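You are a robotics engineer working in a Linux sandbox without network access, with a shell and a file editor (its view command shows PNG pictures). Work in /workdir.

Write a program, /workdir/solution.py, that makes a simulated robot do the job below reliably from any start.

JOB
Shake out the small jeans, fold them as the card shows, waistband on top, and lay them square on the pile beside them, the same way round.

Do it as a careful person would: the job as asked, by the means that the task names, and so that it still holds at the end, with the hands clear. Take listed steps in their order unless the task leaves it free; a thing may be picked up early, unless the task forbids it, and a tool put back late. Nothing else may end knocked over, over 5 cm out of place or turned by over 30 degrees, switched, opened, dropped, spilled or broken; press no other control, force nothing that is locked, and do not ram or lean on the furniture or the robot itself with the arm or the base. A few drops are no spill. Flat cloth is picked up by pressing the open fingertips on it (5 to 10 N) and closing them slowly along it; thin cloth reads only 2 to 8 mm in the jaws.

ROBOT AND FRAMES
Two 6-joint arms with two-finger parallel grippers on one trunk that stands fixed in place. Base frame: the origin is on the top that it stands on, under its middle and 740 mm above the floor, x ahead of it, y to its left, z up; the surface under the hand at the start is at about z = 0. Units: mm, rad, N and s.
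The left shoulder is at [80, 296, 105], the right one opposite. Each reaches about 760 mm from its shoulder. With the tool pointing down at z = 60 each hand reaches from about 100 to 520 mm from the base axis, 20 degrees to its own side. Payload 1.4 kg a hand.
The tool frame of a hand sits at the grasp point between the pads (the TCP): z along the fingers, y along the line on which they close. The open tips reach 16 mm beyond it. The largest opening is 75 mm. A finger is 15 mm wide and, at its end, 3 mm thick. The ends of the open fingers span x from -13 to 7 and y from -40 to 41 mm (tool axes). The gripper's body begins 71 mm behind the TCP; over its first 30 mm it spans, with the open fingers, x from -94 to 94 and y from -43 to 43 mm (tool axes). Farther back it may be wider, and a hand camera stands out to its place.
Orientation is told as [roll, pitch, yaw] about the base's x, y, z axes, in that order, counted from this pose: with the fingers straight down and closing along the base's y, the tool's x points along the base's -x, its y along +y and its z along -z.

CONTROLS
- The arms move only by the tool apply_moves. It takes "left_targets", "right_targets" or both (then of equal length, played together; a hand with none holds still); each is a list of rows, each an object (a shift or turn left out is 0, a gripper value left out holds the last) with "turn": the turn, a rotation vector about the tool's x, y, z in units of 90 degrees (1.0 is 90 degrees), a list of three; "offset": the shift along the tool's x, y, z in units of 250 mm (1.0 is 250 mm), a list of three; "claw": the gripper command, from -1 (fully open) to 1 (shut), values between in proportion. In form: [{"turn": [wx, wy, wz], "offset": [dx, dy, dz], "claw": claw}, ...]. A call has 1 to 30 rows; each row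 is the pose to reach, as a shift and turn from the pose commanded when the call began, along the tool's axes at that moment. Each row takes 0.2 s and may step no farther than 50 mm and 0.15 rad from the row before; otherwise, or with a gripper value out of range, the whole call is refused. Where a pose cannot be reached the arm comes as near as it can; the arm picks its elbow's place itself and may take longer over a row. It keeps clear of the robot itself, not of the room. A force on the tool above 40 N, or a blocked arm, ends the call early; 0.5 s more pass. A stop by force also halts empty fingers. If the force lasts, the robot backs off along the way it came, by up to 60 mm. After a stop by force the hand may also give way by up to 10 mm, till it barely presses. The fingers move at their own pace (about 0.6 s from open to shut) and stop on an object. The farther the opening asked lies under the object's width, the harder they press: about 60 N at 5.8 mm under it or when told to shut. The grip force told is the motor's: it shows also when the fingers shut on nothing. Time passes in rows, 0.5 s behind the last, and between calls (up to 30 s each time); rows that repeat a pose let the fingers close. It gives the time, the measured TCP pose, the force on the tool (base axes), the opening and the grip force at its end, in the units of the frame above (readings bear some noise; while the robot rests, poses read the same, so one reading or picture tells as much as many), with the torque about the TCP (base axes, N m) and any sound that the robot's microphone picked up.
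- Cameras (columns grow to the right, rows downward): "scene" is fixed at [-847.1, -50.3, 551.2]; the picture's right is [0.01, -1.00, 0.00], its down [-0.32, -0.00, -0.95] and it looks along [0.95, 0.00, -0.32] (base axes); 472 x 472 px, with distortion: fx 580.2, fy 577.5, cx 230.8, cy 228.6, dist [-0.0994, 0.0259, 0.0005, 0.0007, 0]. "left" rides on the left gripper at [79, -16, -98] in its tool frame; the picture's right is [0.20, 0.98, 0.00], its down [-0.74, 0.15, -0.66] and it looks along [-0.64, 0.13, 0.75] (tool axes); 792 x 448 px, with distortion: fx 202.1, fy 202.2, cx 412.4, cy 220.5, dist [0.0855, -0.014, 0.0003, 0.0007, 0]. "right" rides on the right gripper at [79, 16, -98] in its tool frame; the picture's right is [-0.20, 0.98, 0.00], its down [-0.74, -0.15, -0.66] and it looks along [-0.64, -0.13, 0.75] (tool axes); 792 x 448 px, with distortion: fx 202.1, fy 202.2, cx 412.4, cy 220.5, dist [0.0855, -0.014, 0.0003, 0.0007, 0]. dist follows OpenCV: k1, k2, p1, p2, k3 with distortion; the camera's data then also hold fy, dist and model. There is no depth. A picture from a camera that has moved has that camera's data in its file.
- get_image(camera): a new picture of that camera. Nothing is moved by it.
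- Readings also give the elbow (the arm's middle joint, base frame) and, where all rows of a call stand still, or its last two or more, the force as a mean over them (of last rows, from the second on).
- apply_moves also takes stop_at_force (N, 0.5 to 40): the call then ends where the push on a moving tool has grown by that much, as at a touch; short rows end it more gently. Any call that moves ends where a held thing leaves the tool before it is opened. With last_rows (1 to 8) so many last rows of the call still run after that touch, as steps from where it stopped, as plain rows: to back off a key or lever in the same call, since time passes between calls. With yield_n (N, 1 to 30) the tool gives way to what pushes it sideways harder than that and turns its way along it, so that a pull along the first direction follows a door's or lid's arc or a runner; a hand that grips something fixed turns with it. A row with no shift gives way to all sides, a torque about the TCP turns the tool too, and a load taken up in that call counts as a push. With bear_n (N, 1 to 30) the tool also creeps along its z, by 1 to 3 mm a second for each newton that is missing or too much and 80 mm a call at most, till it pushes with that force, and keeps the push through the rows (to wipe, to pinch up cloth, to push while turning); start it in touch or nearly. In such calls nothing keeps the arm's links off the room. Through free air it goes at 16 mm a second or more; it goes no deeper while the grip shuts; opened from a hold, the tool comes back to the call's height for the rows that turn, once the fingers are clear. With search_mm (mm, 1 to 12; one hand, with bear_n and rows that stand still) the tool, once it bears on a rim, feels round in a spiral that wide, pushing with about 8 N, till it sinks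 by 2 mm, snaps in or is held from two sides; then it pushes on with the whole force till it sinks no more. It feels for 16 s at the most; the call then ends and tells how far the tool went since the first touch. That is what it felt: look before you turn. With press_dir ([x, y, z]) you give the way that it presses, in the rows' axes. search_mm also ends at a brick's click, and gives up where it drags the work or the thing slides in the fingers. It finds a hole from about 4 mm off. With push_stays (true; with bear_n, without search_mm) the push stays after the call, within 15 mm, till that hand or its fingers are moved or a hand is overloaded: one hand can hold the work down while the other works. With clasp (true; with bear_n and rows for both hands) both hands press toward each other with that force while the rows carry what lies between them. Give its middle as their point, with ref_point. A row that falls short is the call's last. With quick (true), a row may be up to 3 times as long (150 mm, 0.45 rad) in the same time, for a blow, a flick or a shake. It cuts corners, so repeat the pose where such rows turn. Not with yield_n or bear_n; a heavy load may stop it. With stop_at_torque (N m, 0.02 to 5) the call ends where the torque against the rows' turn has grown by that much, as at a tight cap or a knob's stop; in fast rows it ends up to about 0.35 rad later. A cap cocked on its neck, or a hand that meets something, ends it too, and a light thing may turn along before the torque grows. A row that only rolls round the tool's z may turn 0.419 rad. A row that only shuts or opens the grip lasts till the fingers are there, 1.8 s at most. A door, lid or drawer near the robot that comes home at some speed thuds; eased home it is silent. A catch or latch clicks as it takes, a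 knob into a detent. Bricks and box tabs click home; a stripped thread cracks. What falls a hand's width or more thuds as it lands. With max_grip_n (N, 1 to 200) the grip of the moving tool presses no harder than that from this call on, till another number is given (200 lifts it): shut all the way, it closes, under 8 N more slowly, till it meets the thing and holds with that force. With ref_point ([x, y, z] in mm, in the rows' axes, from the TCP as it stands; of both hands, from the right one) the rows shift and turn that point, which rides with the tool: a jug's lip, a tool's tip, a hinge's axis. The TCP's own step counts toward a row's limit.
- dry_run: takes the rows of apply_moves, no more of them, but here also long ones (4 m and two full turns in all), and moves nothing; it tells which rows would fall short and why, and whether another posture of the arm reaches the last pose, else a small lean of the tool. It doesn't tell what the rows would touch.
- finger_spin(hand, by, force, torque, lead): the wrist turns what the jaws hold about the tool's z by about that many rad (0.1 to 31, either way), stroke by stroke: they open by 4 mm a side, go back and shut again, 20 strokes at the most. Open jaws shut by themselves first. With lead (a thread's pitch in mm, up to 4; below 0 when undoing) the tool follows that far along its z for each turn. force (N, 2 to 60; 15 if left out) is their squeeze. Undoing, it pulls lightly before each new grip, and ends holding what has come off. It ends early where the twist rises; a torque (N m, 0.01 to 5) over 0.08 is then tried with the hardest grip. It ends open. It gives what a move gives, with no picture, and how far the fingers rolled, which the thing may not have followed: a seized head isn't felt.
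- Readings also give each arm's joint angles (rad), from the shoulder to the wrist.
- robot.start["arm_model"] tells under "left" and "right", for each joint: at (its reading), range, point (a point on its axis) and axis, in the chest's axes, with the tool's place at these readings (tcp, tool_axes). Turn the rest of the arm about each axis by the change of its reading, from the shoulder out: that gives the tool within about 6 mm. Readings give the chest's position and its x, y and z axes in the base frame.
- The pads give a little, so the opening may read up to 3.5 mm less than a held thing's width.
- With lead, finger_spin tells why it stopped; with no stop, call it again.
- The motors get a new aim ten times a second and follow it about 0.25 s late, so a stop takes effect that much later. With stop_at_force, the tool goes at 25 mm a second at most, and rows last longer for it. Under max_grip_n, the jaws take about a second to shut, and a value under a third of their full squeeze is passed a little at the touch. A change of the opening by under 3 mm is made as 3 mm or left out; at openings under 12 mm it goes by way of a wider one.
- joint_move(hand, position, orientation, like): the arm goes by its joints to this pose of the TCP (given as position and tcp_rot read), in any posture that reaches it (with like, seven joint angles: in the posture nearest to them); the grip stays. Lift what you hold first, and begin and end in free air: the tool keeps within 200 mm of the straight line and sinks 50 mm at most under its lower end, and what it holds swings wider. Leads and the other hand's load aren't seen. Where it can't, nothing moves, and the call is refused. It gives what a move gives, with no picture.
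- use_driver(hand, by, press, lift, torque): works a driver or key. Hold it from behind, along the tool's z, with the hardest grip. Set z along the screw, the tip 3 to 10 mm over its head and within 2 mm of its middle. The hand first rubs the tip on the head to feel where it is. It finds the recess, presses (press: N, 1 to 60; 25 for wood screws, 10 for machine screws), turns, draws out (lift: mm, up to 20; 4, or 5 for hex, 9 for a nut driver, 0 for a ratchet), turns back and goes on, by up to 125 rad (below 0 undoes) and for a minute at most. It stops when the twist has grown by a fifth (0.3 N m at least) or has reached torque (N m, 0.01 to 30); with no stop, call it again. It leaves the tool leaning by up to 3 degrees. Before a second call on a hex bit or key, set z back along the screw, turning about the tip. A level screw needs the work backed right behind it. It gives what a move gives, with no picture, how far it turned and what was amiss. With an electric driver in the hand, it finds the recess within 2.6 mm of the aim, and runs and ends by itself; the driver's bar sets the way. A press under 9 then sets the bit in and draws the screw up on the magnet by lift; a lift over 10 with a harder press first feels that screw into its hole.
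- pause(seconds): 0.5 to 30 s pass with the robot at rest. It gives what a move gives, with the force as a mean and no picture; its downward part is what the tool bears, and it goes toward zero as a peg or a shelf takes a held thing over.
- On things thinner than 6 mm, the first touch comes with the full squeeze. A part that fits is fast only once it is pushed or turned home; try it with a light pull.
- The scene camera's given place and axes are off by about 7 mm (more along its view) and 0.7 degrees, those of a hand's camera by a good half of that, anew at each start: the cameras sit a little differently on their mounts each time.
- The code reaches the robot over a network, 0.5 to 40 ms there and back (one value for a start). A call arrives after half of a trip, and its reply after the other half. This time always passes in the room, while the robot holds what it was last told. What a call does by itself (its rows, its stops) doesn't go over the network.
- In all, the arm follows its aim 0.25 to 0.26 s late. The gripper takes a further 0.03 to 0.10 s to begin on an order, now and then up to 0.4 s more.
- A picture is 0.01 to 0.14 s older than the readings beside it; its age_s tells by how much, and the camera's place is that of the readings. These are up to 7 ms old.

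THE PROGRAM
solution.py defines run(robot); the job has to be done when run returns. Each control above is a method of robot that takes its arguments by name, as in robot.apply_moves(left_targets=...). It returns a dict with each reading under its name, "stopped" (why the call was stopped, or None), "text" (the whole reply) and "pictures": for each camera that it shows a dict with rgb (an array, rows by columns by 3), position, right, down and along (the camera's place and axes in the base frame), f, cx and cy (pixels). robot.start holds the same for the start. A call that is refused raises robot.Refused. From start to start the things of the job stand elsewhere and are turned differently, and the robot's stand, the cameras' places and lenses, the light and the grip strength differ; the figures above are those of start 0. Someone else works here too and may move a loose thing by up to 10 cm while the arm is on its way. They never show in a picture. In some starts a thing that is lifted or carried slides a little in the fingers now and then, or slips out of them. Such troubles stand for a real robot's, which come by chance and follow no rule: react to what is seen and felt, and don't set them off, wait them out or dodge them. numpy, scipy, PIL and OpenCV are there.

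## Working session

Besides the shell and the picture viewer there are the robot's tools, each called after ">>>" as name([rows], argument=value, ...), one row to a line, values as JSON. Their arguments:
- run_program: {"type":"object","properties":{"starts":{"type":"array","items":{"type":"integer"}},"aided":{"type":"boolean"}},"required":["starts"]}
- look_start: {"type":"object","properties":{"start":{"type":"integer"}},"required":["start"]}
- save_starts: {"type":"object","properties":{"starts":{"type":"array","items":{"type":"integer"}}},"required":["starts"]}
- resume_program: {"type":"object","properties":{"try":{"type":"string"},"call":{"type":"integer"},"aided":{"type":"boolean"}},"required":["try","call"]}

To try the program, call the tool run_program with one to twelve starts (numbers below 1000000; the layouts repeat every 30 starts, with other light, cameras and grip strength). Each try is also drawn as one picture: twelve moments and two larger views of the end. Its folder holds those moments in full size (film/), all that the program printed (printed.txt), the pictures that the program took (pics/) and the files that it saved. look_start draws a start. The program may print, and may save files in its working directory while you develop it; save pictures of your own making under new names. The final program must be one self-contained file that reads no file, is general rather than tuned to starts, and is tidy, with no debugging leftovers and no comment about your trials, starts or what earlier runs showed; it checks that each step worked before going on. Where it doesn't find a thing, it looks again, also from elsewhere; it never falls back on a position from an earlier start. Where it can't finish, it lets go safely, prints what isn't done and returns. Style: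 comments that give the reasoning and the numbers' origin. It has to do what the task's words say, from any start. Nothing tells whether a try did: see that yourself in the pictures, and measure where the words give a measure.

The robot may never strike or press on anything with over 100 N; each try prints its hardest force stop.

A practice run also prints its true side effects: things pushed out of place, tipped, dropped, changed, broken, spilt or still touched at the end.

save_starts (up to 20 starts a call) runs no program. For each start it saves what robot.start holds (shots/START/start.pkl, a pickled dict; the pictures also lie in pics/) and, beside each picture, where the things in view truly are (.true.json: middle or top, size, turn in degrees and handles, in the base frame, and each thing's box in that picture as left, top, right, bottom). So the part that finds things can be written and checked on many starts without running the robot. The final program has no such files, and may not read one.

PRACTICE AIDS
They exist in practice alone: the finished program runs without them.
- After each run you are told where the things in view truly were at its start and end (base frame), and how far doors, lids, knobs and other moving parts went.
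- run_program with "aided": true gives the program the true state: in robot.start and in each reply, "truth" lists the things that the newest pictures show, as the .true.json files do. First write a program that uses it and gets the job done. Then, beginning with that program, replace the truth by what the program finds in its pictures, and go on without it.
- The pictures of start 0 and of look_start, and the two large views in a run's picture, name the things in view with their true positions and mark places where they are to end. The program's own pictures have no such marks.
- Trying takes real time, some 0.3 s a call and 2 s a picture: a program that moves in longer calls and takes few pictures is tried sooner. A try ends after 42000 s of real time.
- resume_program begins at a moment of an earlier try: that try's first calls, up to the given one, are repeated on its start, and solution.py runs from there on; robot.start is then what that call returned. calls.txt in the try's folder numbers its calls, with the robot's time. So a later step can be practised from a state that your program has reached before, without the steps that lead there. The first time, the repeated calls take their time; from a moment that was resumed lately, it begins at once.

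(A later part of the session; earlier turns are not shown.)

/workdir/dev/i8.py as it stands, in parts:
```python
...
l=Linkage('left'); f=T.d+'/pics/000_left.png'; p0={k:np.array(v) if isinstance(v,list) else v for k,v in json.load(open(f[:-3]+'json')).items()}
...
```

```bash
cd /workdir; sed -n 1180,1452p solution.py
```

```text
def flat(frame, x, y, z, towards=90, rise=0, roll=0, weights=3, slack=3):
    """A knot for the hand that holds the band flat. The angles are the band's; the fingers cross it at 15 degrees."""
    return Knot(frame.at(x, y, z), frame.pointing(towards, rise, roll) @ turn_about(1, np.radians(-15)), weights, slack)


# Where the hands can face each other, before the mast: the origin is under the held corners, and x runs along the band.
MEETING, MEETING_HEIGHT = TABLE.moved(118, 118, 127), 305.0
# The way there bends to the right, so that the legs come to lie on the table instead of piling up under the hands.
TO_MEETING = [(30, 150, 600, 140, 20), (150, 140, 530, 140, 10), (250, 130, 400, 140, -5), (200, 120, 320, 155, -15)]
# (x, up, rise): the band slopes down at 45 degrees. The left fingers drop over it, shut, and swing it up till it is level.
LEFT_IN = [(70, 45, -15), (20, -8, -8), (16, -32, -5), (24, -57, -5), (45, -43, -28), (58, -21, -52)]
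# (x, y, up, towards, roll): the halves flare apart below the band, and a fingertip would catch on their edges. So the
# open right fingers first go along the top of the band, and only then down its faces, to below the left ones.
RIGHT_IN = [(0, 0, 0, 5, -25), (4, 13, 2, 10, -14), (34, 13, -4, 20, -10), (43, 10, -40, 24, -10), (43, 0, -40, 20, -12),
            (43, 0, -20, 5, -45)]
# (x, y, up, rise): let go, the band's free end curls to one side. The left fingers start it off towards the mast.
LEFT_OUT = [(72, 14, -16, -55), (88, 32, -4, -58), (100, 30, 45, -58), (120, 0, 75, -48)]


def grip_flat(right, left):
    """Held by its very corner, the band droops and curls. The left hand holds it while the right one takes half of it."""
    band, z = MEETING, MEETING_HEIGHT
    right.follow(right.plan([holding(TABLE, *k, 0, 1, 8) for k in TO_MEETING] + [holding(band, 0, 0, z, 50, -15, 0, 8, 1)]))
    right.settle()
    way = plan(left, [holding(band, x, 0, z + up, 180, rise, 0, 60, 1) for x, up, rise in LEFT_IN])
    left.play(left.way_to(way[0][-1], FULL_OPEN))
    trim = left.settle()
    left.follow(way[1:4], 25, (trim, trim))
    left.squeeze(0)
    held = left.width > BOTH_HALVES
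    if held:
        left.follow(way[4:], 25, (trim, trim))
        way = right.plan([flat(band, x, y, z + up, towards, 5, roll, 20, 1) for x, y, up, towards, roll in RIGHT_IN])
        right.follow(way[:1], 30)
        trim = right.settle(1)
        right.squeeze(FULL_OPEN)
        right.follow(way[1:-1], 14, (trim, trim))
        right.squeeze(0)
        if right.width > 12:        # a finger is 15 mm wide: the jaws have caught one of the left hand's
            right.play([(right.aim, 45), right.shifted(right.aim, -6 * band.x - 8 * UP)])
            right.squeeze(0)
        elif right.width > 6.5:     # lying flat, the halves read 5 mm: an edge is pleated, so go back and come in again
            right.squeeze(FULL_OPEN)
            right.follow([leg[-1:] for leg in way[3:0:-1] + way[2:-1]], 14, (trim, trim))
            right.squeeze(0)
    left.squeeze(20 if held else 45)
    left.follow(left.plan([holding(band, x, y, z + up, 180, rise, 0, 2, 2) for x, y, up, rise in LEFT_OUT]), 25)
    if held:
        right.follow(way[-1:])
    left.go(LEFT_ASIDE)
    check_hold(right)
    return held


def halve(arm):
    """Fold the waist side seam on side seam; the hand ends up holding both halves of the band, flat."""
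    for lay in 3 * LAYS:
        corner = spread(arm, lay)
        joined = corner is not None and join_corners(arm, fold_over(arm, corner))
        if joined and hoist(arm) and grip_flat(arm, arm.other):
            return
        arm.follow(arm.plan([hanging(arm.room, *k) for k in BACK_ALOFT[-1 if joined else 0:]]))
    raise Trouble("the corners of the waistband could not be joined")


# ------------------------------------------------------------------ step 4: the first fold of three
def lane_in(room):
    """Axes for drawing the jeans out: from beside the mast, past the card, to where the fold will lie, short of the pile."""
    axes = work_axes(room, 570)
    clear = -room.card.foot.of(axes.at(430, 0))[1]
    middle = np.clip(clear - 88, 108, 150)
    start, band = axes.at(26, min(middle + 30, 150)), axes.at(300, middle)
    axes = Frame(start, bearing(band - start))
    return axes, min(axes.of(room.pile.middle.origin)[0] - room.pile.width / 2 - 75, 515)


# Knots over the lane: (share of its length, height, towards, rise, roll), see flat. The halved jeans hang 585 mm long.
RAISE = [(0.8, 400, 97, -10, -25, 0.5, 12), (0.5, 620, 97, 5, -45, 0.5, 10), (0, 650, 92, 9, -45, 10)]
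# The hand first glides almost level, so that the hems trail instead of flipping over, and sinks as the legs lie down.
DRAG = [(0.01, 590, 92, 5, -45), (0.3, 555, 92, 3, -45), (0.4, 520, 92, 0, -40), (0.58, 450, 97, 0, -30),
        (0.8, 355, 97, 0, -20), (0.95, 260, 97, 0, -15), (1, 195, 97, 0, -15)]
# In the legs' axes: an arc that leaves the band 190 mm and the fold 415 mm from the hems. That is a little short of
# the card's 230 mm between them, as the fold spreads when it is patted flat.
FOLD_BACK = [(484, 92, 145, 90, 0, -20), (421, 102, 150, 90, -5, -35), (343, 118, 135, 90, -10, -57),
             (272, 130, 105, 90, -10, -82)]
# The band's free end hangs 70 mm under the fingers. Once it touches, they draw away sideways, or it would roll under.
LAY_BAND = [(248, 130, 77, 90, -12, -92), (246, 108, 54, 90, -16, -92), (247, 80, 41, 90, -22, -90), (247, 86, 28, 90, -32, -90)]
PINCH_ROOM = 285        # a hand that leans 40 degrees clears its own base from this far ahead (the base frame's x)
KNEE = 112              # a leg's width there


def find_legs(room, pic, lane):
    """Axes along the legs from the hems' corner at the side seam; how wide the legs lie; whether the upper one is twisted."""
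    chart = Chart(pic, 6.0)
    points = nearest(loose_cloth(room, chart), lane.at(200, -45))
    if not len(points):
        return None, np.inf, True
    legs, marks = lane, np.arange(70, 270, 10)      # the side seam is straight from the hem, which may curl, to the thigh
    for _ in range(2):
        legs = legs.moved(np.percentile(legs.of(points)[0], 0.2), 0)
        x, y = legs.of(points)
        slope, offset = np.polyfit(marks, [y[abs(x - mark) < 3].min(initial=y.max()) for mark in marks], 1)
        legs = legs.moved(0, offset, np.degrees(np.arctan(slope)))
    if abs(legs.angle - lane.angle) > 0.4:
        return None, np.inf, True
    x, y = legs.of(points)
    width = np.ptp(np.percentile(y[x < 200], [0.3, 99.7]))
    # A twist lays a crease across the leg. Its shade takes a third of the light or more; the denim's wash, a fifth.
    x, y = legs.of(Chart.POINTS)
    light = ndimage.gaussian_filter(chart.light, 1.0)[(abs(x - 165) < 125) & (abs(y - KNEE / 2) < 30)]
    return legs, width, np.percentile(light, 2) < 0.73 * np.median(light)


def wanted_shift(room, legs):
    """How much nearer the card the legs should lie: the last pinch needs room before the arm's base."""
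    needed = (PINCH_ROOM + 15 - legs.at(190, 80)[0]) / legs.y[0]
    x, y = room.card.foot.of(legs.at([0, 190, 405], [110, 160, 155]))       # the far edge, once the waist is laid back
    return min(max(needed, 0), -y[abs(x) < room.card.half].max(initial=-60))


def draw_out(arm):
    """Hang the halved jeans, shake them, and draw them out along the lane, hems first, till leg lies on leg."""
    def along_lane(path):
        return arm.plan([flat(lane, share * run, shift, z, towards + np.interp(share, (0.4, 1), (turns[0], 0)), *rest)
                         for share, z, towards, *rest in path])

    lane, run = lane_in(arm.room)
    turns = [0, 15, 30, -15, 15, 0, 0]      # unless the band is turned at the mast, a stray leg falls the same way again
    shift = np.clip(wanted_shift(arm.room, lane.moved(75, -85, -7)), 0, 45)      # the side seam trails 85 mm beside the hand
    arm.follow(along_lane(RAISE[-1:]))
    for leeway in (0, 3, 8, 14, 24, 45):        # the waist is 50 mm wider than the legs and will cover that much
        shake(arm)
        way = along_lane(DRAG)
        trim = arm.settle(1)
        arm.follow(way, 36, (trim, 0.5 * trim))
        check_hold(arm)
        legs, width, twisted = find_legs(arm.room, watch(arm.other), lane)
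        together = width < KNEE + 20 + leeway and (leeway > 40 or not twisted)
        if width < 175:         # wider than that, a leg has strayed and the side seam tells nothing
            before, shift = shift, np.clip(shift + wanted_shift(arm.room, legs), -25, 55)
            if together and abs(shift - before) < 16 + 2 * leeway:
                return legs, 0.5 * trim
        if not together:
            turns.pop(0)
        arm.other.go(LEFT_ASIDE)
        arm.follow(along_lane(RAISE))
    raise Trouble("the legs would not lie on each other")


def fold_waist_back(arm, legs, trim):
    """Lay the waist back over the legs and let go of it."""
    way = arm.plan([flat(legs, *k) for k in FOLD_BACK] + [flat(legs, *k, 3, 1.5) for k in LAY_BAND])
    arm.follow(way[:4], 32, (trim, 0.4 * trim))
    arm.follow(way[4:], 16, (0.4 * trim, 0.3 * trim))
    check_hold(arm)
    let_go(arm, arm.plan(leaving(arm.here, 26)), 26)


# ------------------------------------------------------------------ step 5: the second fold, onto the pile
BITE = 38           # one finger presses this far inside the band's edge, the other on the legs before it
ALL_LAYERS = 9.5    # the halved band and a ridge of both legs read 10 to 13 mm in the jaws; with a part missing, 9 or less
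# (x, share of the swing, height, tilt) from where the pinch is to end: the packet, 200 mm long under the fingers, sets
# its fold down at the pile's far end and is laid over in a quarter circle.
ONTO_PILE = [(-208, 1, 245, 25), (-205, 1, 188, 35), (-175, 0.85, 155, 40), (-115, 0.55, 122, 45), (-58, 0.3, 90, 50),
             (-18, 0.1, 55, 58), (0, 0, 22, 60)]


def over_pile(arm):
    """A picture from above the pile. The calibration has seen this posture, so it is truer than any other."""
    arm.play(arm.way_to(RIGHT_VIEWS[1], PEEK, 140.0))
    return arm.picture()


def look_at_pile(arm):
    def find(pic):
        return find_pile(arm.room, pic, pile.middle.origin, pile.top)

    pile = arm.room.pile
    return find(over_pile(arm)) or look_for(arm, pile.middle.area((-150, 150), (-125, 125), pile.top), find, "the pile")


def lay_on_pile(arm, legs):
    """Pinch the band with the legs under it, and lay the packet on the pile, fold first; the hems tuck under."""
    room = arm.room
    pile = room.pile = look_at_pile(arm)
    points = legs.area((0, 420), (0, 170), 0)
    for bite in (BITE, BITE + 5, BITE + 10):
        chart, points, band = look_at_jeans(arm, points, 20.0, lambda chart, points: find_band(chart, points, legs.x))
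        spot = band.moved(bite, 0, 180)
        # The hand must lean to reach the pile, but within 30 cm of the arm's base its camera would then meet that.
        leaning = np.interp(band.origin[0], (PINCH_ROOM - 30, PINCH_ROOM - 5), (20, 40))
        # The wrist gives 34 degrees over the pile; any other lean at the pinch swings the hanging fold sideways.
        lean, swing = turn_about(1, -np.radians(leaning)), 1.1 * (34 - leaning)
        # Let go, the pinched ridge slips back 15 mm, and the leaning fingers leave it 8 mm aside and a degree askew.
        end = pile.middle.moved((band.of(points)[0].max() - bite) / 2 + 15, 8, -1)
        turn = (np.degrees(end.angle - spot.angle) + 180) % 360 - 180
        knots = [Knot(spot.at(x, 0, z), spot.closing(k * turn, -tilt) @ lean, weights, 6) for x, z, k, tilt, weights in
                 ((-47, 130, 0, 20, (1, 4, 1)), (-142, 225, 0.15, 0, (1, 4, 1)), (-222, 325, 0.5, 0, (0.3, 2, 0.3)))]
        knots += [Knot(end.at(x, k * swing, pile.top + 8 + z), end.closing(0, -tilt) @ lean,
                       *(((1, 4, 1), 2) if z > 60 else (3, 1.5))) for x, k, z, tilt in ONTO_PILE]
        way = pinch(arm, Grip(spot, 20, FULL_OPEN, 12, 15, 22, 9, lean), chart, knots + leaving(knots[-1], 42), ALL_LAYERS)
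        if way:
            arm.follow(way[:6], 32)
            check_hold(arm)
            trim = arm.settle(1)
            arm.follow(way[6:-4], 24, (trim, 0.3 * trim))
            return let_go(arm, way[-4:], 42)
    raise Trouble("the folded jeans could not be gripped")


PATS = [(-35, -55), (-80, -45), (-80, 45), (30, -45), (60, 25), (98, 25)]       # in the pile's axes


def smooth_down(arm):
    """Pat down the fold, which stands open in a loop, and the band's ends, which the pinch has lifted."""
    pile = arm.room.pile
    turn = pile.middle.closing(0) @ turn_about(1, np.radians(-35))
    way = plan(arm, [Knot(pile.middle.at(x, y, pile.top + z), turn, 0.5, 1) for x, y in PATS for z in (85, 30, 85)])
    arm.play(arm.way_to(way[0][-1], 25, pile.top + 70))
    for over, down, up in zip(way[::3], way[1::3], way[2::3]):
        arm.play(arm.paced([over]) + [over[-1], (over[-1] + down[-1]) / 2, down[-1]] + [arm.pressing(down[-1], 6)] * 3
                 + [down[-1], up[-1]])


def inspect(arm):
    """Check that the jeans lie square on the pile, the same way round, and nowhere over its edges."""
    room, pile = arm.room, arm.room.pile
    pic = over_pile(arm)
    grown = find_pile(room, pic, pile.middle.origin, pile.top + 30)
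    if not grown or grown.middle.x @ pile.middle.x < np.cos(np.radians(10)):       # 10 degrees are 25 mm at a corner
        raise Trouble("the jeans don't lie like the others")
    denim = Chart(pic, pile.top + 8).denim & Chart(pic, pile.top + 45).denim       # its underside and its top, as in find_pile
    x, y = pile.middle.of(nearest(patches(room, denim), pile.middle.origin))
    over = np.percentile(np.maximum(abs(x) - pile.length / 2, abs(y) - pile.width / 2), 99.9) if len(x) else np.inf
    if over > 15:
        raise Trouble("the jeans stick out from the pile by %.0f mm" % over)


# ------------------------------------------------------------------ the job
def give_up(left, right):
    """Lower what the right hand holds to the table, let go, and draw both hands clear."""
    def put_down():
        if right.opening < 1 and right.width > 1.2 and right.tip[2] > 130:
            right.follow(right.plan([Knot(TABLE.at(400, 110, 90), TABLE.pointing(60, -60), 0.2, 15)]), 30)

    for step in (lambda: left.squeeze(45), lambda: left.go(LEFT_ASIDE), put_down, lambda: right.squeeze(45),
                 lambda: right.follow(right.plan(leaving(right.here))), lambda: right.go(RIGHT_VIEWS[0])):
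        try:
            step()
        except (Trouble, right.robot.Refused) as trouble:
            print("While letting go:", trouble)


def run(robot):
    room = Room()
    left, right = Arm(robot, room, "left"), Arm(robot, room, "right")
    left.other, right.other = right, left
    to_do = ["shaken out", "folded", "laid square on the pile"]
    try:
        take_corner(right, peel(right, survey(left, right)))
        to_do.pop(0)
        halve(right)
        legs, trim = draw_out(right)
        fold_waist_back(right, legs, trim)
        lay_on_pile(right, legs)
        to_do.pop(0)
        smooth_down(right)
        inspect(right)
    except (Trouble, robot.Refused) as trouble:
        print("Not done: the jeans are not %s; %s." % (", nor ".join(to_do), trouble))
        give_up(left, right)
```

```bash
cd /workdir; ls runs/069_start4042/film runs/069_start4042/pics | tr '\n' ' '; cat dev/cl.py; cat dev/i7.py
```

```text
runs/069_start4042/film: 00_0s.png 01_18s.png 02_45s.png 03_66s.png 04_85s.png 05_103s.png 06_132s.png 07_157s.png 08_192s.png 09_227s.png 10_272s.png 11_319s.png  runs/069_start4042/pics: 000_left.json 000_left.png 000_right.json 000_right.png 000_scene.json 000_scene.png 004_right.json 004_right.png 006_right.json 006_right.png 009_right.json 009_right.png 011_right.json 011_right.png 015_left.json 015_left.png 017_left.json 017_left.png 020_left.json 020_left.png 022_left.json 022_left.png 026_right.json 026_right.png 029_right.json 029_right.png 040_right.json 040_right.png 043_right.json 043_right.png 055_left.json 055_left.png 057_right.json 057_right.png 059_right.json 059_right.png 061_right.json 061_right.png 066_right.json 066_right.png 072_right.json 072_right.png 111_left.json 111_left.png 120_left.json 120_left.png 128_left.json 128_left.png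 137_left.json 137_left.png 145_left.json 145_left.png 153_left.json 153_left.png 161_right.json 161_right.png 164_right.json 164_right.png 166_right.json 166_right.png 187_right.json 187_right.png exec(open('/workdir/dev/an.py').read())
import json
class Clean:
    def __init__(s,run,st):
        s.d=f'/workdir/runs/{run}_start{st}'; s.files=[f for f in sorted(glob.glob(s.d+'/pics/*.png')) if '000_' not in f]
        s.sides=''.join('L' if 'left' in f else 'R' for f in s.files); s.room=Room()
        L=int(st)%30; s.pile=Frame([459,-445.] if L==0 else [529,-516.] if L in(8,12,20) else [494,-481.],np.pi/4); s.room.pile=Pile(s.pile,236,184,69)
        k=s.sides.rindex('L'); s.after=k+1; j=k
        while s.sides[j]=='L': j-=1
        s.drags=list(range(j+1,k+1)); s.join=j
    def pic(s,i):
        f=s.files[i]; p={k:np.array(v) if isinstance(v,list) else v for k,v in json.load(open(f[:-3]+'json')).items()}
        return dict(p,rgb=cv2.imread(f)[:,:,::-1].copy(),side='left' if 'left' in f else 'right',truth=None)
exec(open('/workdir/dev/cl.py').read())
T=Clean(sys.argv[1],sys.argv[2]); print(T.sides,T.drags)
sheet([(cv2.convertScaleAbs(cv2.resize(T.pic(i)['rgb'][:,:,::-1],None,fx=.75,fy=.75),alpha=1.3),i) for i in range(12,T.after)],3,'b')
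```

```bash
cd /workdir; python3 - <<'E'
import cv2,numpy as np
d='runs/069_start4042/'
ims=[cv2.imread(d+'pics/%s.png'%n) for n in ('111_left','120_left','128_left','137_left','145_left','153_left','164_right','187_right')]
ims=[cv2.resize(i,None,fx=.8,fy=.8) for i in ims]
s=cv2.imread(d+'film/11_319s.png'); print(s.shape)
h,w=s.shape[:2]; c=s[int(.33*h):int(.58*h),int(.52*w):int(.95*w)]
ims.append(cv2.resize(c,ims[0].shape[1::-1],interpolation=cv2.INTER_CUBIC))
cv2.imwrite('tmp/b.png',np.vstack([np.hstack(ims[i:i+3]) for i in (0,3,6)]))
E
```

```text
(400, 640, 3)
```

View /workdir/tmp/b.png

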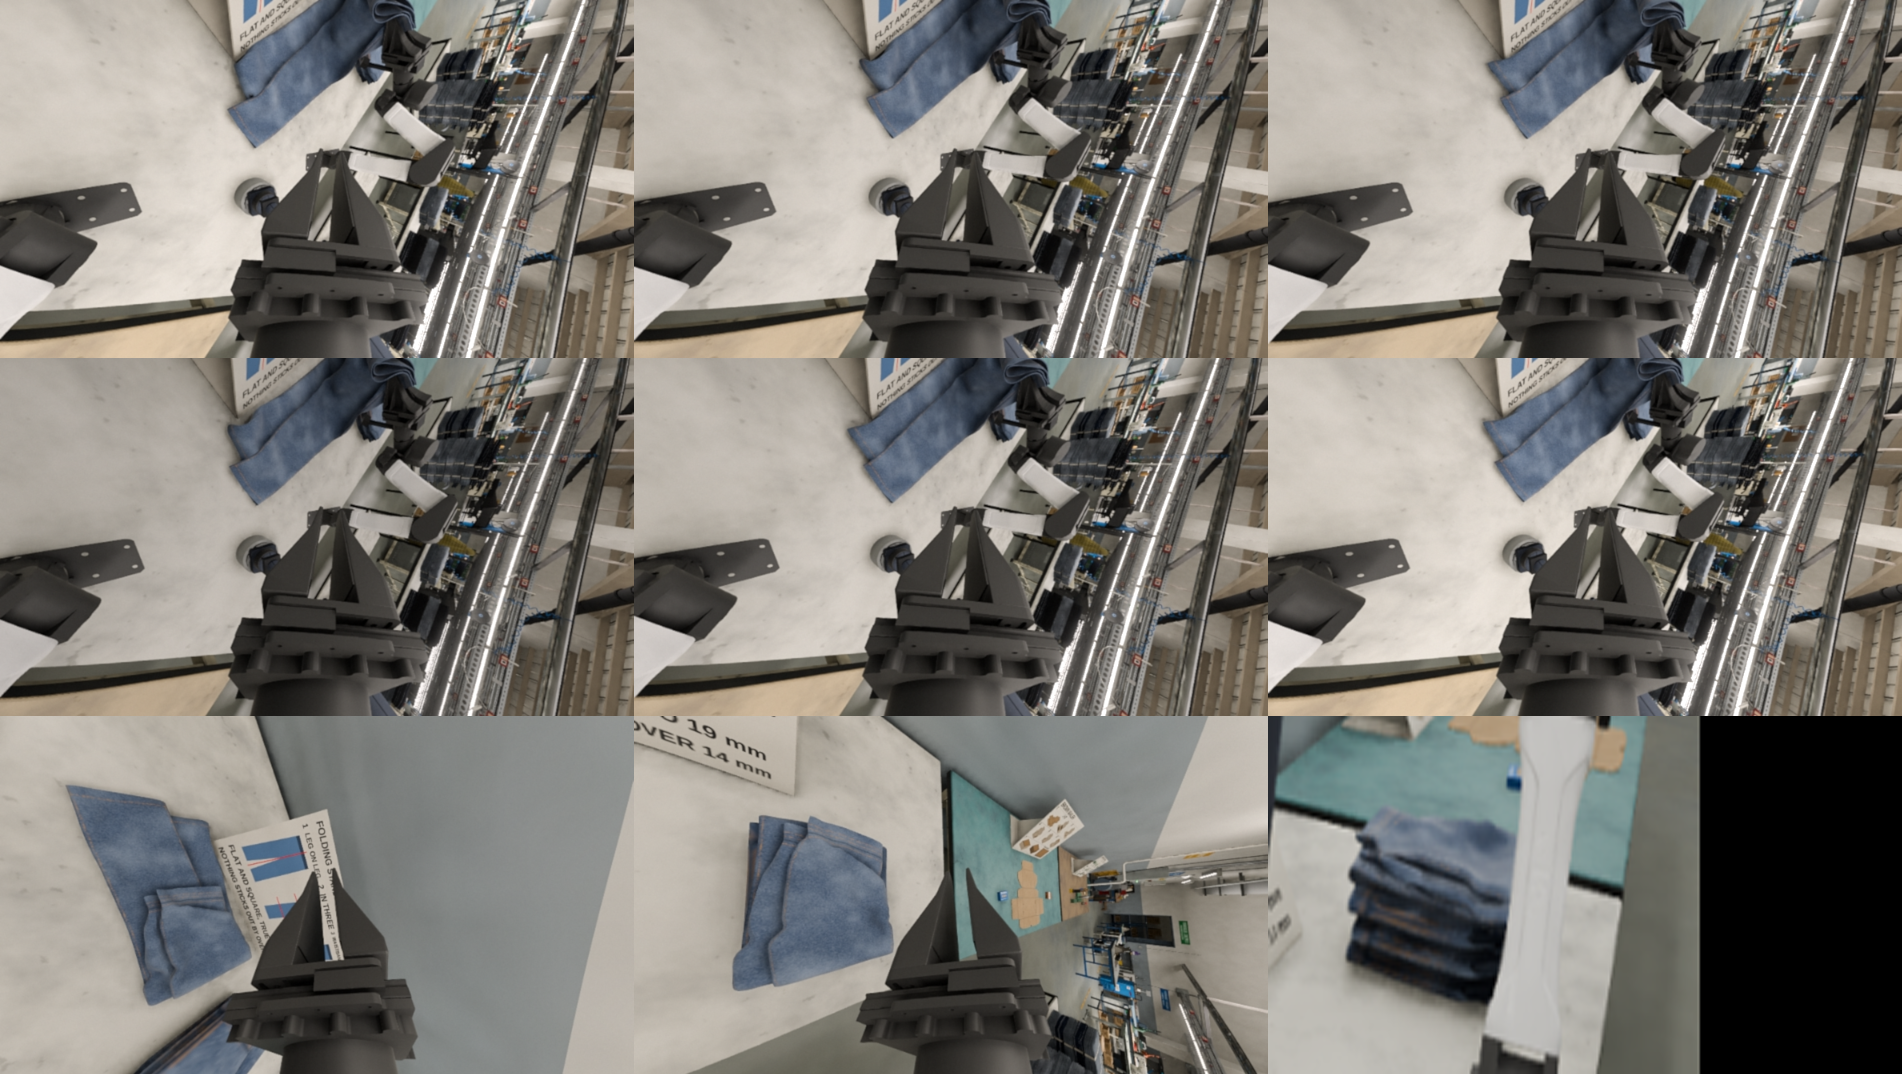

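```bash
cd /workdir; ls runs/069_start4073/pics | grep png | tr '\n' ' '; sed -n 50,112p runs/069_start4042/calls.txt | cut -c1-150; python3 - <<'E'
import cv2,numpy as np,glob
d='runs/069_start4042/'
ims=[cv2.imread(d+'pics/%s.png'%n) for n in ('055_left','057_right','059_right','061_right','066_right','072_right')]
f=sorted(glob.glob('runs/069_start4073/pics/*right.png'))
ims+=[cv2.imread(x) for x in f[-3:]]
ims=[cv2.convertScaleAbs(cv2.resize(i,None,fx=.8,fy=.8),alpha=1.2) for i in ims]
cv2.imwrite('tmp/b.png',np.vstack([np.hstack(ims[i:i+3]) for i in (0,3,6)]))
E
```

```text
000_left.png 000_right.png 000_scene.png 004_right.png 006_right.png 009_right.png 011_right.png 015_left.png 017_left.png 020_left.png 022_left.png 026_right.png 029_right.png 039_right.png 042_right.png 054_left.png 056_right.png 058_right.png 060_right.png 065_right.png 070_right.png 104_left.png 113_left.png 121_right.png 124_right.png 126_right.png 148_right.png 50 91.5 s apply_moves
51 92.4 s apply_moves
52 93.5 s apply_moves
53 93.5 s get_image
54 95.5 s apply_moves
55 96.4 s apply_moves
56 97.3 s apply_moves
57 98.4 s apply_moves
58 98.4 s get_image
59 100.4 s apply_moves
60 102.4 s apply_moves
61 103.3 s apply_moves
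62 105.2 s apply_moves
63 110.8 s apply_moves
64 112.5 s apply_moves
65 116.4 s apply_moves
66 117.3 s apply_moves
67 118.2 s apply_moves
68 122.1 s apply_moves
69 123.0 s apply_moves
70 124.5 s apply_moves
71 126.6 s apply_moves
72 128.6 s apply_moves
73 130.9 s apply_moves
74 132.0 s apply_moves
75 134.1 s apply_moves
76 139.6 s apply_moves
77 140.7 s apply_moves
78 143.6 s apply_moves
79 144.8 s apply_moves
80 145.7 s apply_moves
81 147.6 s apply_moves
82 149.1 s apply_moves
83 152.0 s apply_moves
84 154.7 s apply_moves
85 157.3 s apply_moves
86 158.8 s apply_moves
87 163.3 s apply_moves
88 165.2 s apply_moves
89 165.3 s get_image
90 167.3 s apply_moves
91 171.9 s apply_moves
92 174.4 s apply_moves
93 176.0 s apply_moves
94 180.5 s apply_moves
95 182.5 s apply_moves
96 182.5 s get_image
97 184.6 s apply_moves
98 189.2 s apply_moves
99 191.8 s apply_moves
100 193.4 s apply_moves
101 197.9 s apply_moves
102 199.8 s apply_moves
103 199.8 s get_image
104 202.0 s apply_moves
105 206.6 s apply_moves
106 209.4 s apply_moves
107 211.0 s apply_moves
108 215.5 s apply_moves
109 217.4 s apply_moves
110 217.4 s get_image
111 219.4 s apply_moves
112 224.3 s apply_moves
```

View /workdir/tmp/b.png

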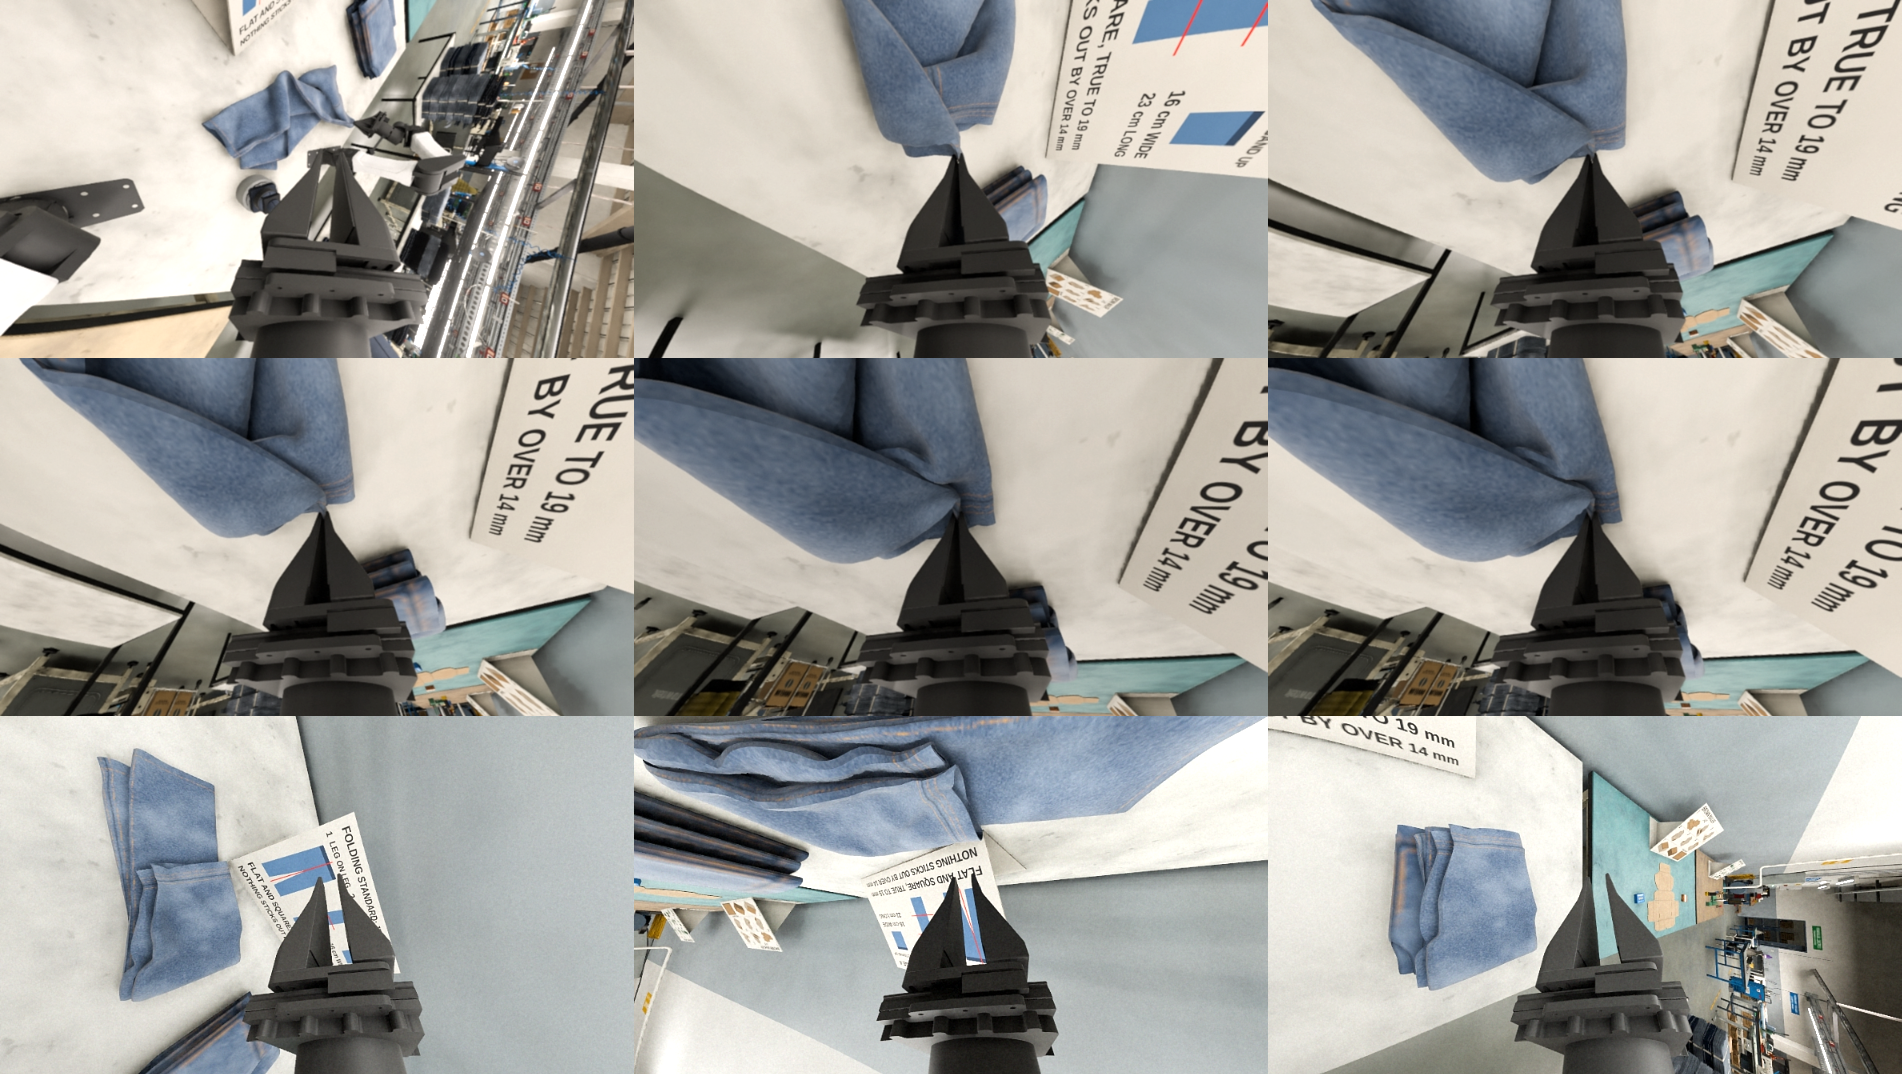

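```bash
cd /workdir; python3 - <<'E'
import glob
for d in sorted(glob.glob('runs/069_*')):
    L=[l.split() for l in open(d+'/calls.txt') if l[0].isdigit()]
    t=[float(l[1]) for l in L]; k=[l[3] for l in L]
    idx=[i for i,x in enumerate(k) if x=='get_image']
    a,b=max(zip(idx,idx[1:]),key=lambda ab:ab[1]-ab[0])
    print(d[-4:],L[a][0],' '.join('%.1f'%(t[i]-t[i-1]) for i in range(a+1,b)))
E
cat dev/i8.py; cat dev/rs.py; cat dev/x19.py; ls dev | tr '\n' ' '
```

```text
3918 55 2.0 2.0 0.9 1.9 5.7 1.9 3.9 0.9 0.9 3.9 0.9 1.5 5.5 1.7 2.5 1.0 1.1 2.1 2.1 0.9 2.0 1.5 2.8 2.8 2.6 1.4 4.5 1.9
3949 52 2.0 2.0 0.9 1.9 5.6 1.9 3.7 0.9 0.9 4.1 1.5 5.6 1.7 2.1 0.9 2.0 2.1 2.1 5.5 2.1 1.5 2.7 2.7 2.5 1.5 4.8 1.9
3980 55 2.0 2.0 0.9 2.1 5.4 2.1 3.9 1.0 3.8 1.0 1.5 1.6 1.8 2.3 1.2 2.1 1.8 0.9 2.1 1.5 2.8 2.6 2.6 1.5 4.8 1.9
4011 60 2.0 1.9 0.9 2.0 5.6 1.9 3.6 0.9 0.9 3.9 1.6 1.3 1.7 2.1 0.9 1.2 2.1 1.1 1.0 2.1 1.5 2.8 2.7 2.5 1.5 4.7 2.0
4042 58 2.0 2.0 0.9 1.9 5.6 1.7 3.9 0.9 0.9 3.9 0.9 1.5 2.1 2.0 2.3 1.1 2.1 5.5 1.1 2.9 1.2 0.9 1.9 1.5 2.9 2.7 2.6 1.5 4.5 1.9
4073 56 2.2 1.9 0.9 1.9 5.9 1.2 3.9 0.9 3.8 1.6 1.1 1.7 2.3 1.1 2.1 1.7 5.5 2.1 1.7 2.8 2.7 2.5 1.5 4.9 1.9
4104 58 2.0 1.9 0.9 2.1 5.6 1.9 3.6 1.0 3.9 1.6 5.5 1.7 2.3 1.1 2.1 1.6 1.0 1.9 1.5 2.7 3.0 2.5 1.5 4.7 1.9
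4135 52 2.1 1.9 1.4 1.9 5.7 1.7 3.8 0.9 1.0 3.8 1.6 1.3 1.7 2.1 1.1 2.2 5.5 1.1 2.7 1.6 5.6 2.1 1.5 2.8 2.6 2.5 1.5 4.7 2.0
4166 51 2.0 1.9 1.0 1.9 5.4 1.9 3.9 1.0 0.9 3.8 1.6 1.7 1.7 2.3 1.1 2.1 1.1 1.0 1.9 1.6 2.9 2.8 2.5 1.5 4.5 2.0
4197 56 2.0 1.9 0.9 1.9 5.4 2.0 3.8 0.9 0.9 3.9 0.9 1.6 1.7 1.9 2.4 0.9 1.4 2.1 2.1 0.9 2.0 1.5 3.0 2.6 2.5 1.5 4.8 1.9
4228 60 2.1 1.9 0.9 2.3 5.4 1.9 3.9 0.9 3.9 0.9 1.7 2.2 1.8 2.3 0.9 1.1 2.1 2.2 5.5 1.9 1.5 2.9 2.6 2.6 1.5 4.5 2.1
4259 51 2.1 1.9 1.0 2.0 5.7 1.9 3.7 0.9 1.2 4.0 1.7 1.6 1.8 2.2 1.0 1.1 2.4 2.2 0.9 2.1 1.6 2.7 2.6 2.6 1.5 4.9 1.9
# both calibrations of a clean run, for resuming it
src=open('/workdir/dev/h3.py').read().split("if __name__")[0]; exec(src)
run,st=sys.argv[1:3]; T=Clean(run,st); a=cal(T); P=[]
for i,q in enumerate(RIGHT_VIEWS):
    p=T.pic(i); p['joints']=joints_of(a,p,np.array(q)); P.append(dict(corrected(a,p,0.,0.,a.mount),cast=a.cast))
l=Linkage('left'); f=T.d+'/pics/000_left.png'; p0={k:np.array(v) if isinstance(v,list) else v for k,v in json.load(open(f[:-3]+'json')).items()}
Q=[dict(p0,rgb=cv2.imread(f)[:,:,::-1].copy(),side='left')]+[T.pic(i) for i in range(4,8)]
for p,q in zip(Q,[np.array([-.2,.07,.15,-.2,0,-.2])]+LEFT_VIEWS): p['joints']=joints_of(l,p,np.array(q))
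card=find_card(P+calibrate(l,Q,P)[1:]); f=lambda F:(F.origin,F.angle)
pickle.dump(dict(cal=(a.bias,a.shift,a.mount,a.cast),lcal=(l.bias,l.shift,l.mount,l.cast),card=f(card.foot),pile=f(T.pile),top=69.,lens=P[0]),open(f'tmp/res_{st}.pkl','wb'))
for k in(a,l): print(np.degrees(k.bias),k.shift)


def restore(robot):
    D=pickle.load(open(f'/workdir/tmp/res_{START}.pkl','rb')); spy=Spy(robot); spy.start=dict(robot.start,pictures={s:D['lens'] for s in('left','right')})
    room=Room(); L,R=Arm(spy,room,'left'),Arm(spy,room,'right'); L.other,R.other=R,L
    R.bias,R.shift,R.mount,R.cast=D['cal']; L.bias,L.shift,L.mount,L.cast=D['lcal']; R.read(robot.start); L.read(robot.start)
    room.card=Card(Frame(*D['card']),230.); room.pile=Pile(Frame(*D['pile']),240,186,D['top']); return L,R


wrap(Arm,'squeeze',lambda r,a,w:(log('SQ',a.side,w,a.width),snap('sq','left','right') if a.side=='right' else None)[3:] or None)
def after_run(): log('END',REC[-1]['truth'])
_inspect=inspect
def inspect(a):
    try: _inspect(a)
    except Trouble as t: print(t)
wrap(G,'side_seam',lambda r,room,pic,g,*h:log('OFF' if h else 'SEAM',show(r),I(g.of(r.origin))))
a1.py a2.py a3.py a4.py a5.py a6.py a7.py a8.py air.py an.py arm.py b1.py b2.py b3.py b4.py b5.py b6.py b7.py b8.py b9.py base.py base_v1.py c1.py c10.py c2.py c3.py c4.py c5.py c6.py c7.py c8.py c9.py cal.py cl.py crops.py d1.py d2.py d3.py d4.py d5.py d6.py d7.py d8.py dbg.py dry.sh e1.py e10.py e11.py e12.py e13.py e14.py e15.py e16.py e17.py e18.py e19.py e2.py e20.py e3.py e4.py e5.py e6.py e7.py e8.py e9.py ev.sh f1.py f2.py f3.py f4.py f5.py f6.py f7.py f8.py f9.py fake.py fakesee.py front.py g1.py g2.py g3.py g4.py g5.py g6.py g7.py g8.py g_steps_v1.txt grid.py h0.py h1.py h2.py h3.py h4.py h5.py h6.py h7.py h8.py h9.py i1.py i2.py i3.py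 i4.py i5.py i6.py i7.py i8.py j1.py j2.py j3.py j4.py j5.py j6.py j7.py j8.py j9.py k1.py k2.py k3.py k4.py k5.py k6.py k7.py kin.py kit.py last.py late.py lay30.py mid.py mk.sh mont.py p1.py p2.py p3.py p4.py p5.py p6.py p7.py plan.py pv.py q1.py q2.py q3.py q4.py q5.py q6.py q7.py q8.py r1.py r2.py r3.py reg.py reg2.py res.py rs.py see.py sm.py sub.py tagpics.py tail.py tools.py upright.py v.py view.py vis.py w1.py w2.py w3.py w4.py w5.py w6.py w7.py x0.py x1.py x10.py x11.py x12.py x13.py x14.py x15.py x16.py x17.py x18.py x19.py x2.py x20.py x21.py x22.py x23.py x24.py x25.py x26.py x3.py x4.py x5.py x6.py x7.py x8.py x9.py y1.py y10.py y11.py y2.py y3.py y4.py y5.py y6.py y7.py y8.py y9.py z1.py z2.py z3.py z4.py z5.py z6.py z7.py z8.py z9.py zoom.py 
```

```bash
cd /workdir; cat dev/tail.py; for f in x24 x25 x26; do echo "## $f"; cat dev/$f.py; done; cat dev/an.py; python3 dev/i8.py 069 4042
```

```text
# ================================================================== development only
import os, sys, time, pickle, traceback
T0=time.time(); LOG=open('log.txt','w'); REC=[]; ARMS={}; STATE={'t':0,'cpu':time.process_time()}
START=int(os.getcwd().split('start')[-1].split('_')[0]); N=START//30%12
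def log(*a): print(*a,file=LOG,flush=True)
STEPS='survey peel take_corner spread fold_over join_corners halve hoist grip_flat draw_out fold_waist_back lay_on_pile smooth_down slide inspect after_run give_up run'.split()
def where():
    f=sys._getframe(1); names=[]
    while f:
        names.append(f.f_code.co_name); f=f.f_back
    k=min(names.index(s) for s in STEPS if s in names)
    sub=[n for n in names[:k] if n in('shake','stroke','let_go','touch_down','pinch','look_at_jeans','look_at_pile','sighted','look_for')]
    return names[k]+('.'+sub[-1 if 'look' in sub[0] else 0] if sub else '')
def I(*v): return np.round(np.hstack(v)).astype(int).tolist()
def uvz(p,F=TABLE): p=np.r_[p,0][:3]; return I(*F.of(p),p[2])
def show(v):
    if isinstance(v,Frame): return 'F%s@%.0f'%(uvz(v.origin)[:2],np.degrees(v.angle-TABLE.angle))
    if isinstance(v,np.ndarray): return str(uvz(v)) if v.shape==(3,) else 'pts%d'%(len(v)*4)
    if isinstance(v,tuple): return '('+' '.join(map(show,v))+')'
    return '%.3g'%v if isinstance(v,(float,int,np.number)) else str(v) if v is None else type(v).__name__
def dump():
    pickle.dump((REC,{s:(a.bias,a.shift,a.mount) for s,a in ARMS.items()}),open('rec.pkl','wb'))
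class Spy:
    def __init__(s,robot): s.r=robot; s.start=robot.start; s.Refused=robot.Refused
    def apply_moves(s,**k):
        cpu=time.process_time()-STATE['cpu']; r=s.r.apply_moves(**k); STATE.update(last=r,cpu=time.process_time(),used=cpu); return r
    def get_image(s,camera,extra=''):
        r=s.r.get_image(camera=camera); T=r.get('truth') or []; t=([t for t in T if t['name']=='small jeans'] or [None])[0]; R=ARMS['right']; tag=where()+extra
        REC.append(dict(r['pictures'][camera],rgb=None,side=camera,joints=ARMS[camera].joints if camera in ARMS else None,tag=tag,truth=t,pile=[k for k in T if k['name'].startswith('folded')],tip=R.tip,width=R.width,turn=R.pose_at(R.joints)[1]))
        log('PIC',len(REC)-1,tag,camera,'tip',uvz(R.tip),'w',R.width,*([[uvz(k) for k in t['own_corners']+[t['neck']]],'top',t['top_z']] if t else [])); dump()
        return r
def snap(extra,*cams):
    for c in cams or ('left',): ARMS['right'].robot.get_image(c,'+'+extra)
def wrap(owner,name,after):
    f=owner[name] if isinstance(owner,dict) else getattr(owner,name)
    def g(*a,**k):
        r=f(*a,**k); v=after(r,*a,**k); return r if v is None else v[0]
    owner.__setitem__(name,g) if isinstance(owner,dict) else setattr(owner,name,g)
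G=globals()
wrap(Arm,'__init__',lambda r,a,*_:ARMS.__setitem__(a.side,a))
_send=Arm.send
def send(a,rows,quick):
    try: return _send(a,rows,quick)
    finally:
        L=STATE['last']; log('  move',where(),a.side[0],len(rows),'t',L['t'],'cpu %.1f'%STATE['used'],'wall',round(time.time()-T0),'tip',uvz(a.tip),'err',I(np.array(uvz(a.tip))-uvz(a.tip_at(rows[-1,:6]))),'F',I(L[a.side+'_force']),'w',a.width,L['stopped'] or '',*[l for l in L['text'].split('\n') if 'reach' in l or 'sound' in l or 'heard' in l])
Arm.send=send
def planned(way,arm,knots,start=None):
    q=np.array([l[-1] for l in way]); R=arm.pose_at(q)[1]
    log('  plan',where(),'gap',I(arm.room.clearance(arm,np.vstack(way),12.).min()),'tip',I(length(arm.tip_at(q)-[k.tip for k in knots])),'turn',['/'.join(map(str,I(np.degrees(np.arccos(np.clip((r*k.turn).sum(0),-1,1)))))) for r,k in zip(R,knots)])
wrap(G,'plan',planned)
for n in 'find_card find_pile pile_top heap_axes find_corner opening_angle changed free_corner find_legs lane_in outermost find_band'.split()+G.get('MORE',[]):
    if n in G: wrap(G,n,lambda r,*a,n=n,**k:log('SEE',n,show(r)))
wrap(G,'calibrate',lambda r,a,*_:log('CAL',a.side,r is not None,np.degrees(a.bias).round(1),a.shift.round(1)))
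wrap(G,'stroke',lambda r,a,q,w,f:(log('HELD',where(),a.width),snap('shut','right'))[2:] or None)
wrap(G,'shake',lambda r,a:snap('hang','left','scene'))
wrap(Arm,'follow',lambda r,a,*_,**k:snap('f') if a.side=='right' else None)
wrap(G,'let_go',lambda r,*a:snap('free'))
_run=run
def run(robot):
    try:
        _run(Spy(robot))
        if 'after_run' in G: after_run()
    except Exception:
        log(traceback.format_exc()); print('crash',traceback.format_exc().split('\n')[-2])
    dump()
## x24


def restore(robot):
    D=pickle.load(open(f'/workdir/tmp/res_{START}.pkl','rb')); spy=Spy(robot); spy.start=dict(robot.start,pictures={s:D['lens'] for s in('left','right')})
    room=Room(); L,R=Arm(spy,room,'left'),Arm(spy,room,'right'); L.other,R.other=R,L
    R.bias,R.shift,R.mount,R.cast=D['cal']; L.bias,L.shift,L.mount,L.cast=D['lcal']; R.read(robot.start); L.read(robot.start)
    room.card=Card(Frame(*D['card']),230.); room.pile=Pile(Frame(*D['pile']),240,186,D['top']); return L,R
wrap(Arm,'squeeze',lambda r,a,w:(print('SQ',a.side,w,a.width),snap('sq','left','right'))[3:] or None)
def run(robot):
    V=int(open('/workdir/tmp/variant').read())
    left,right=restore(robot); left.opening=right.opening=0.; band,z=MEETING,MEETING_HEIGHT
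    way = right.plan([flat(band, x, y, z + up, towards, 5, roll, 20, 1) for x, y, up, towards, roll in RIGHT_IN])
    if V==1:
        right.squeeze(FULL_OPEN)
        right.follow([leg[-1:] for leg in (way[3],way[2],way[1],way[2],way[3],way[4])],14)
        right.squeeze(0)
    if V==2:
        right.squeeze(FULL_OPEN); right.squeeze(0)
    if right.width>6: return dump()
    left.squeeze(20)
    left.follow(left.plan([holding(band, x, y, z + up, 180, rise, 0, 2, 2) for x, y, up, rise in LEFT_OUT]), 25)
    right.follow(way[-1:]); left.go(LEFT_ASIDE); snap('end','left','right')
    try:
        legs,trim=draw_out(right); fold_waist_back(right,legs,trim); lay_on_pile(right,legs); smooth_down(right); inspect(right)
    except Trouble as t: print(t)
    dump()
## x25


def run(robot):
    s=robot.start; print({k:s[k] for k in('right_gripper_width','right_grip_force','right_position','right_force')}); print(s.get('text','')[:300])
    r=robot.get_image(camera='right'); robot.get_image(camera='scene'); print([t for t in r['truth'] if t['name']=='small jeans'])
## x26
def run(robot):
    L,R=restore(robot); L.opening=PEEK; R.opening=0.; print('w',R.width,'tip',uvz(R.tip)); snap('up','left','right','scene')
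    t=REC[-1]['truth']; print([uvz(k) for k in t['own_corners']+[t['neck']]]); dump()
import sys,os,glob,pickle,re
for f in sorted(glob.glob('/workdir/fin/*.py')): exec(open(f).read())
np.set_printoptions(precision=1,suppress=True,linewidth=200)
def I(*v): return np.round(np.hstack(v)).astype(int).tolist()
def uvz(p,F=TABLE): p=np.r_[p,0][:3]; return I(*F.of(p),p[2])
def starts(run): return sorted(int(d.split('start')[-1]) for d in glob.glob(f'/workdir/runs/{run}_start*'))
class Try:
    def __init__(s,run,st):
        s.d=f'/workdir/runs/{run}_start{st}'; s.st=st; s.rec,cal=pickle.load(open(s.d+'/rec.pkl','rb')); s.arms={}
        for k,v in cal.items(): a=s.arms[k]=Linkage(k); a.bias,a.shift,a.mount=v
        fs={c:sorted(glob.glob(f'{s.d}/pics/*_{c}.png'))[1:] for c in('left','right','scene')}
        for r in s.rec: r['file']=fs[r['side']].pop(0) if fs[r['side']] else None
        s.log=open(s.d+'/log.txt').read().split('\n'); s.room=Room()
        c=s.frame('find_card'); s.room.card=Card(c,230.) if c else s.room.card
        L=int(st)%30; s.pile=Frame([459,-445.] if L==0 else [529,-516.] if L in(8,12,20) else [494,-481.],np.pi/4); s.room.pile=Pile(s.pile,236,184,69)
    def frame(s,name,n=-1):
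        m=[re.search(r'F\[(-?\d+), (-?\d+)\]@(-?[\d.]+)',l) for l in s.log if l.startswith('SEE '+name)]; m=[k for k in m if k]
        return TABLE.moved(*map(float,m[n].groups())) if m else None
    def find(s,tag,n=-1,cam=None):
        R=[r for r in s.rec if re.fullmatch(tag.replace('+','\\+'),r['tag']) and cam in(None,r['side'])]
        return R[n] if -len(R)<=n<len(R) else None
    def pic(s,r):
        p=dict(r,rgb=cv2.imread(r['file'])[:,:,::-1].copy())
        return p if r['side']=='scene' else corrected(s.arms[r['side']],p,0.,0.,s.arms[r['side']].mount)
def project(p,P): return pixels(p,(P-p['position'])@axes_of(p).T).astype(np.float32)
COL=[(0,255,0),(255,255,0),(0,0,255),(255,0,255),(0,255,255)]
def marks(r): t=r['truth']; return [np.array(k) for k in t['own_corners']+[t['neck']]] if t else []
def view(p,F,xs,ys,z,S=1.,g=1.3,mark=True):
    a,b=np.meshgrid(np.arange(*xs,1/S),np.arange(ys[1],ys[0],-1/S)); im=cv2.convertScaleAbs(cv2.remap(p['rgb'][:,:,::-1],project(p,F.at(a,b,z)),None,cv2.INTER_CUBIC),alpha=g)
    for k,c in zip(marks(p) if mark else [],COL): x,y=F.of(k); cv2.circle(im,(int((x-xs[0])*S),int((ys[1]-y)*S)),2,c,-1)
    return im
def zoom(p,at,wh=(300,300),S=1.,g=1.3):
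    d=at-p['position']; d/=length(d); x=np.cross(d,UP); x/=length(x); y=np.cross(d,x)
    a,b=np.meshgrid(np.arange(-wh[0]/2,wh[0]/2,1/S),np.arange(-wh[1]/2,wh[1]/2,1/S)); return cv2.convertScaleAbs(cv2.remap(p['rgb'][:,:,::-1],project(p,at+a[...,None]*x+b[...,None]*y),None,cv2.INTER_CUBIC),alpha=g)
def sheet(ims,k,name='a'):
    for im,t in ims: cv2.putText(im,str(t),(3,13),0,.45,(0,0,255),1)
    ims=[i for i,_ in ims]; ims+=[ims[0]*0]*(-len(ims)%k); cv2.imwrite(f'/workdir/tmp/{name}.png',np.vstack([np.hstack(ims[i:i+k]) for i in range(0,len(ims),k)]))

def find_packet(room, pic):
    """Axes at the middle of the packet that lies on the pile, from a picture taken above it.

    Being higher, the packet hides the pile's edges at both ends and on the far side; those three edges are its own.
    """
    pile = room.pile
    points = nearest(patches(room, Chart(pic, pile.top + 36).denim), pile.middle.origin)
    x, y = pile.middle.of(points)
    across, along, near = np.arange(-55, 46, 10), np.arange(-90, 91, 10), np.sign(pile.middle.of(pic["position"])[1])
    ends = [(x[abs(y - mark) < 3].min(initial=0) + x[abs(y - mark) < 3].max(initial=0)) / 2 for mark in across]
    side = [near * ((near * y)[abs(x - mark) < 3].min(initial=0) + FOLDED_WIDTH / 2 - 3) for mark in along]
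    (skew, ahead), (slope, aside) = np.polyfit(across, ends, 1), np.polyfit(along, side, 1)
    return pile.middle.moved(ahead, aside, np.degrees(slope - skew) / 2 - 2)      # the far side flares 4 degrees to the crotch


[ 0.   0.6 -0.4 -1.4 -3.3  2.9] [ -7.6 -12.    3.1]
[ 0.   0.6 -0.6 -0.3  0.9  1.3] [-11.    7.3   4.2]
```

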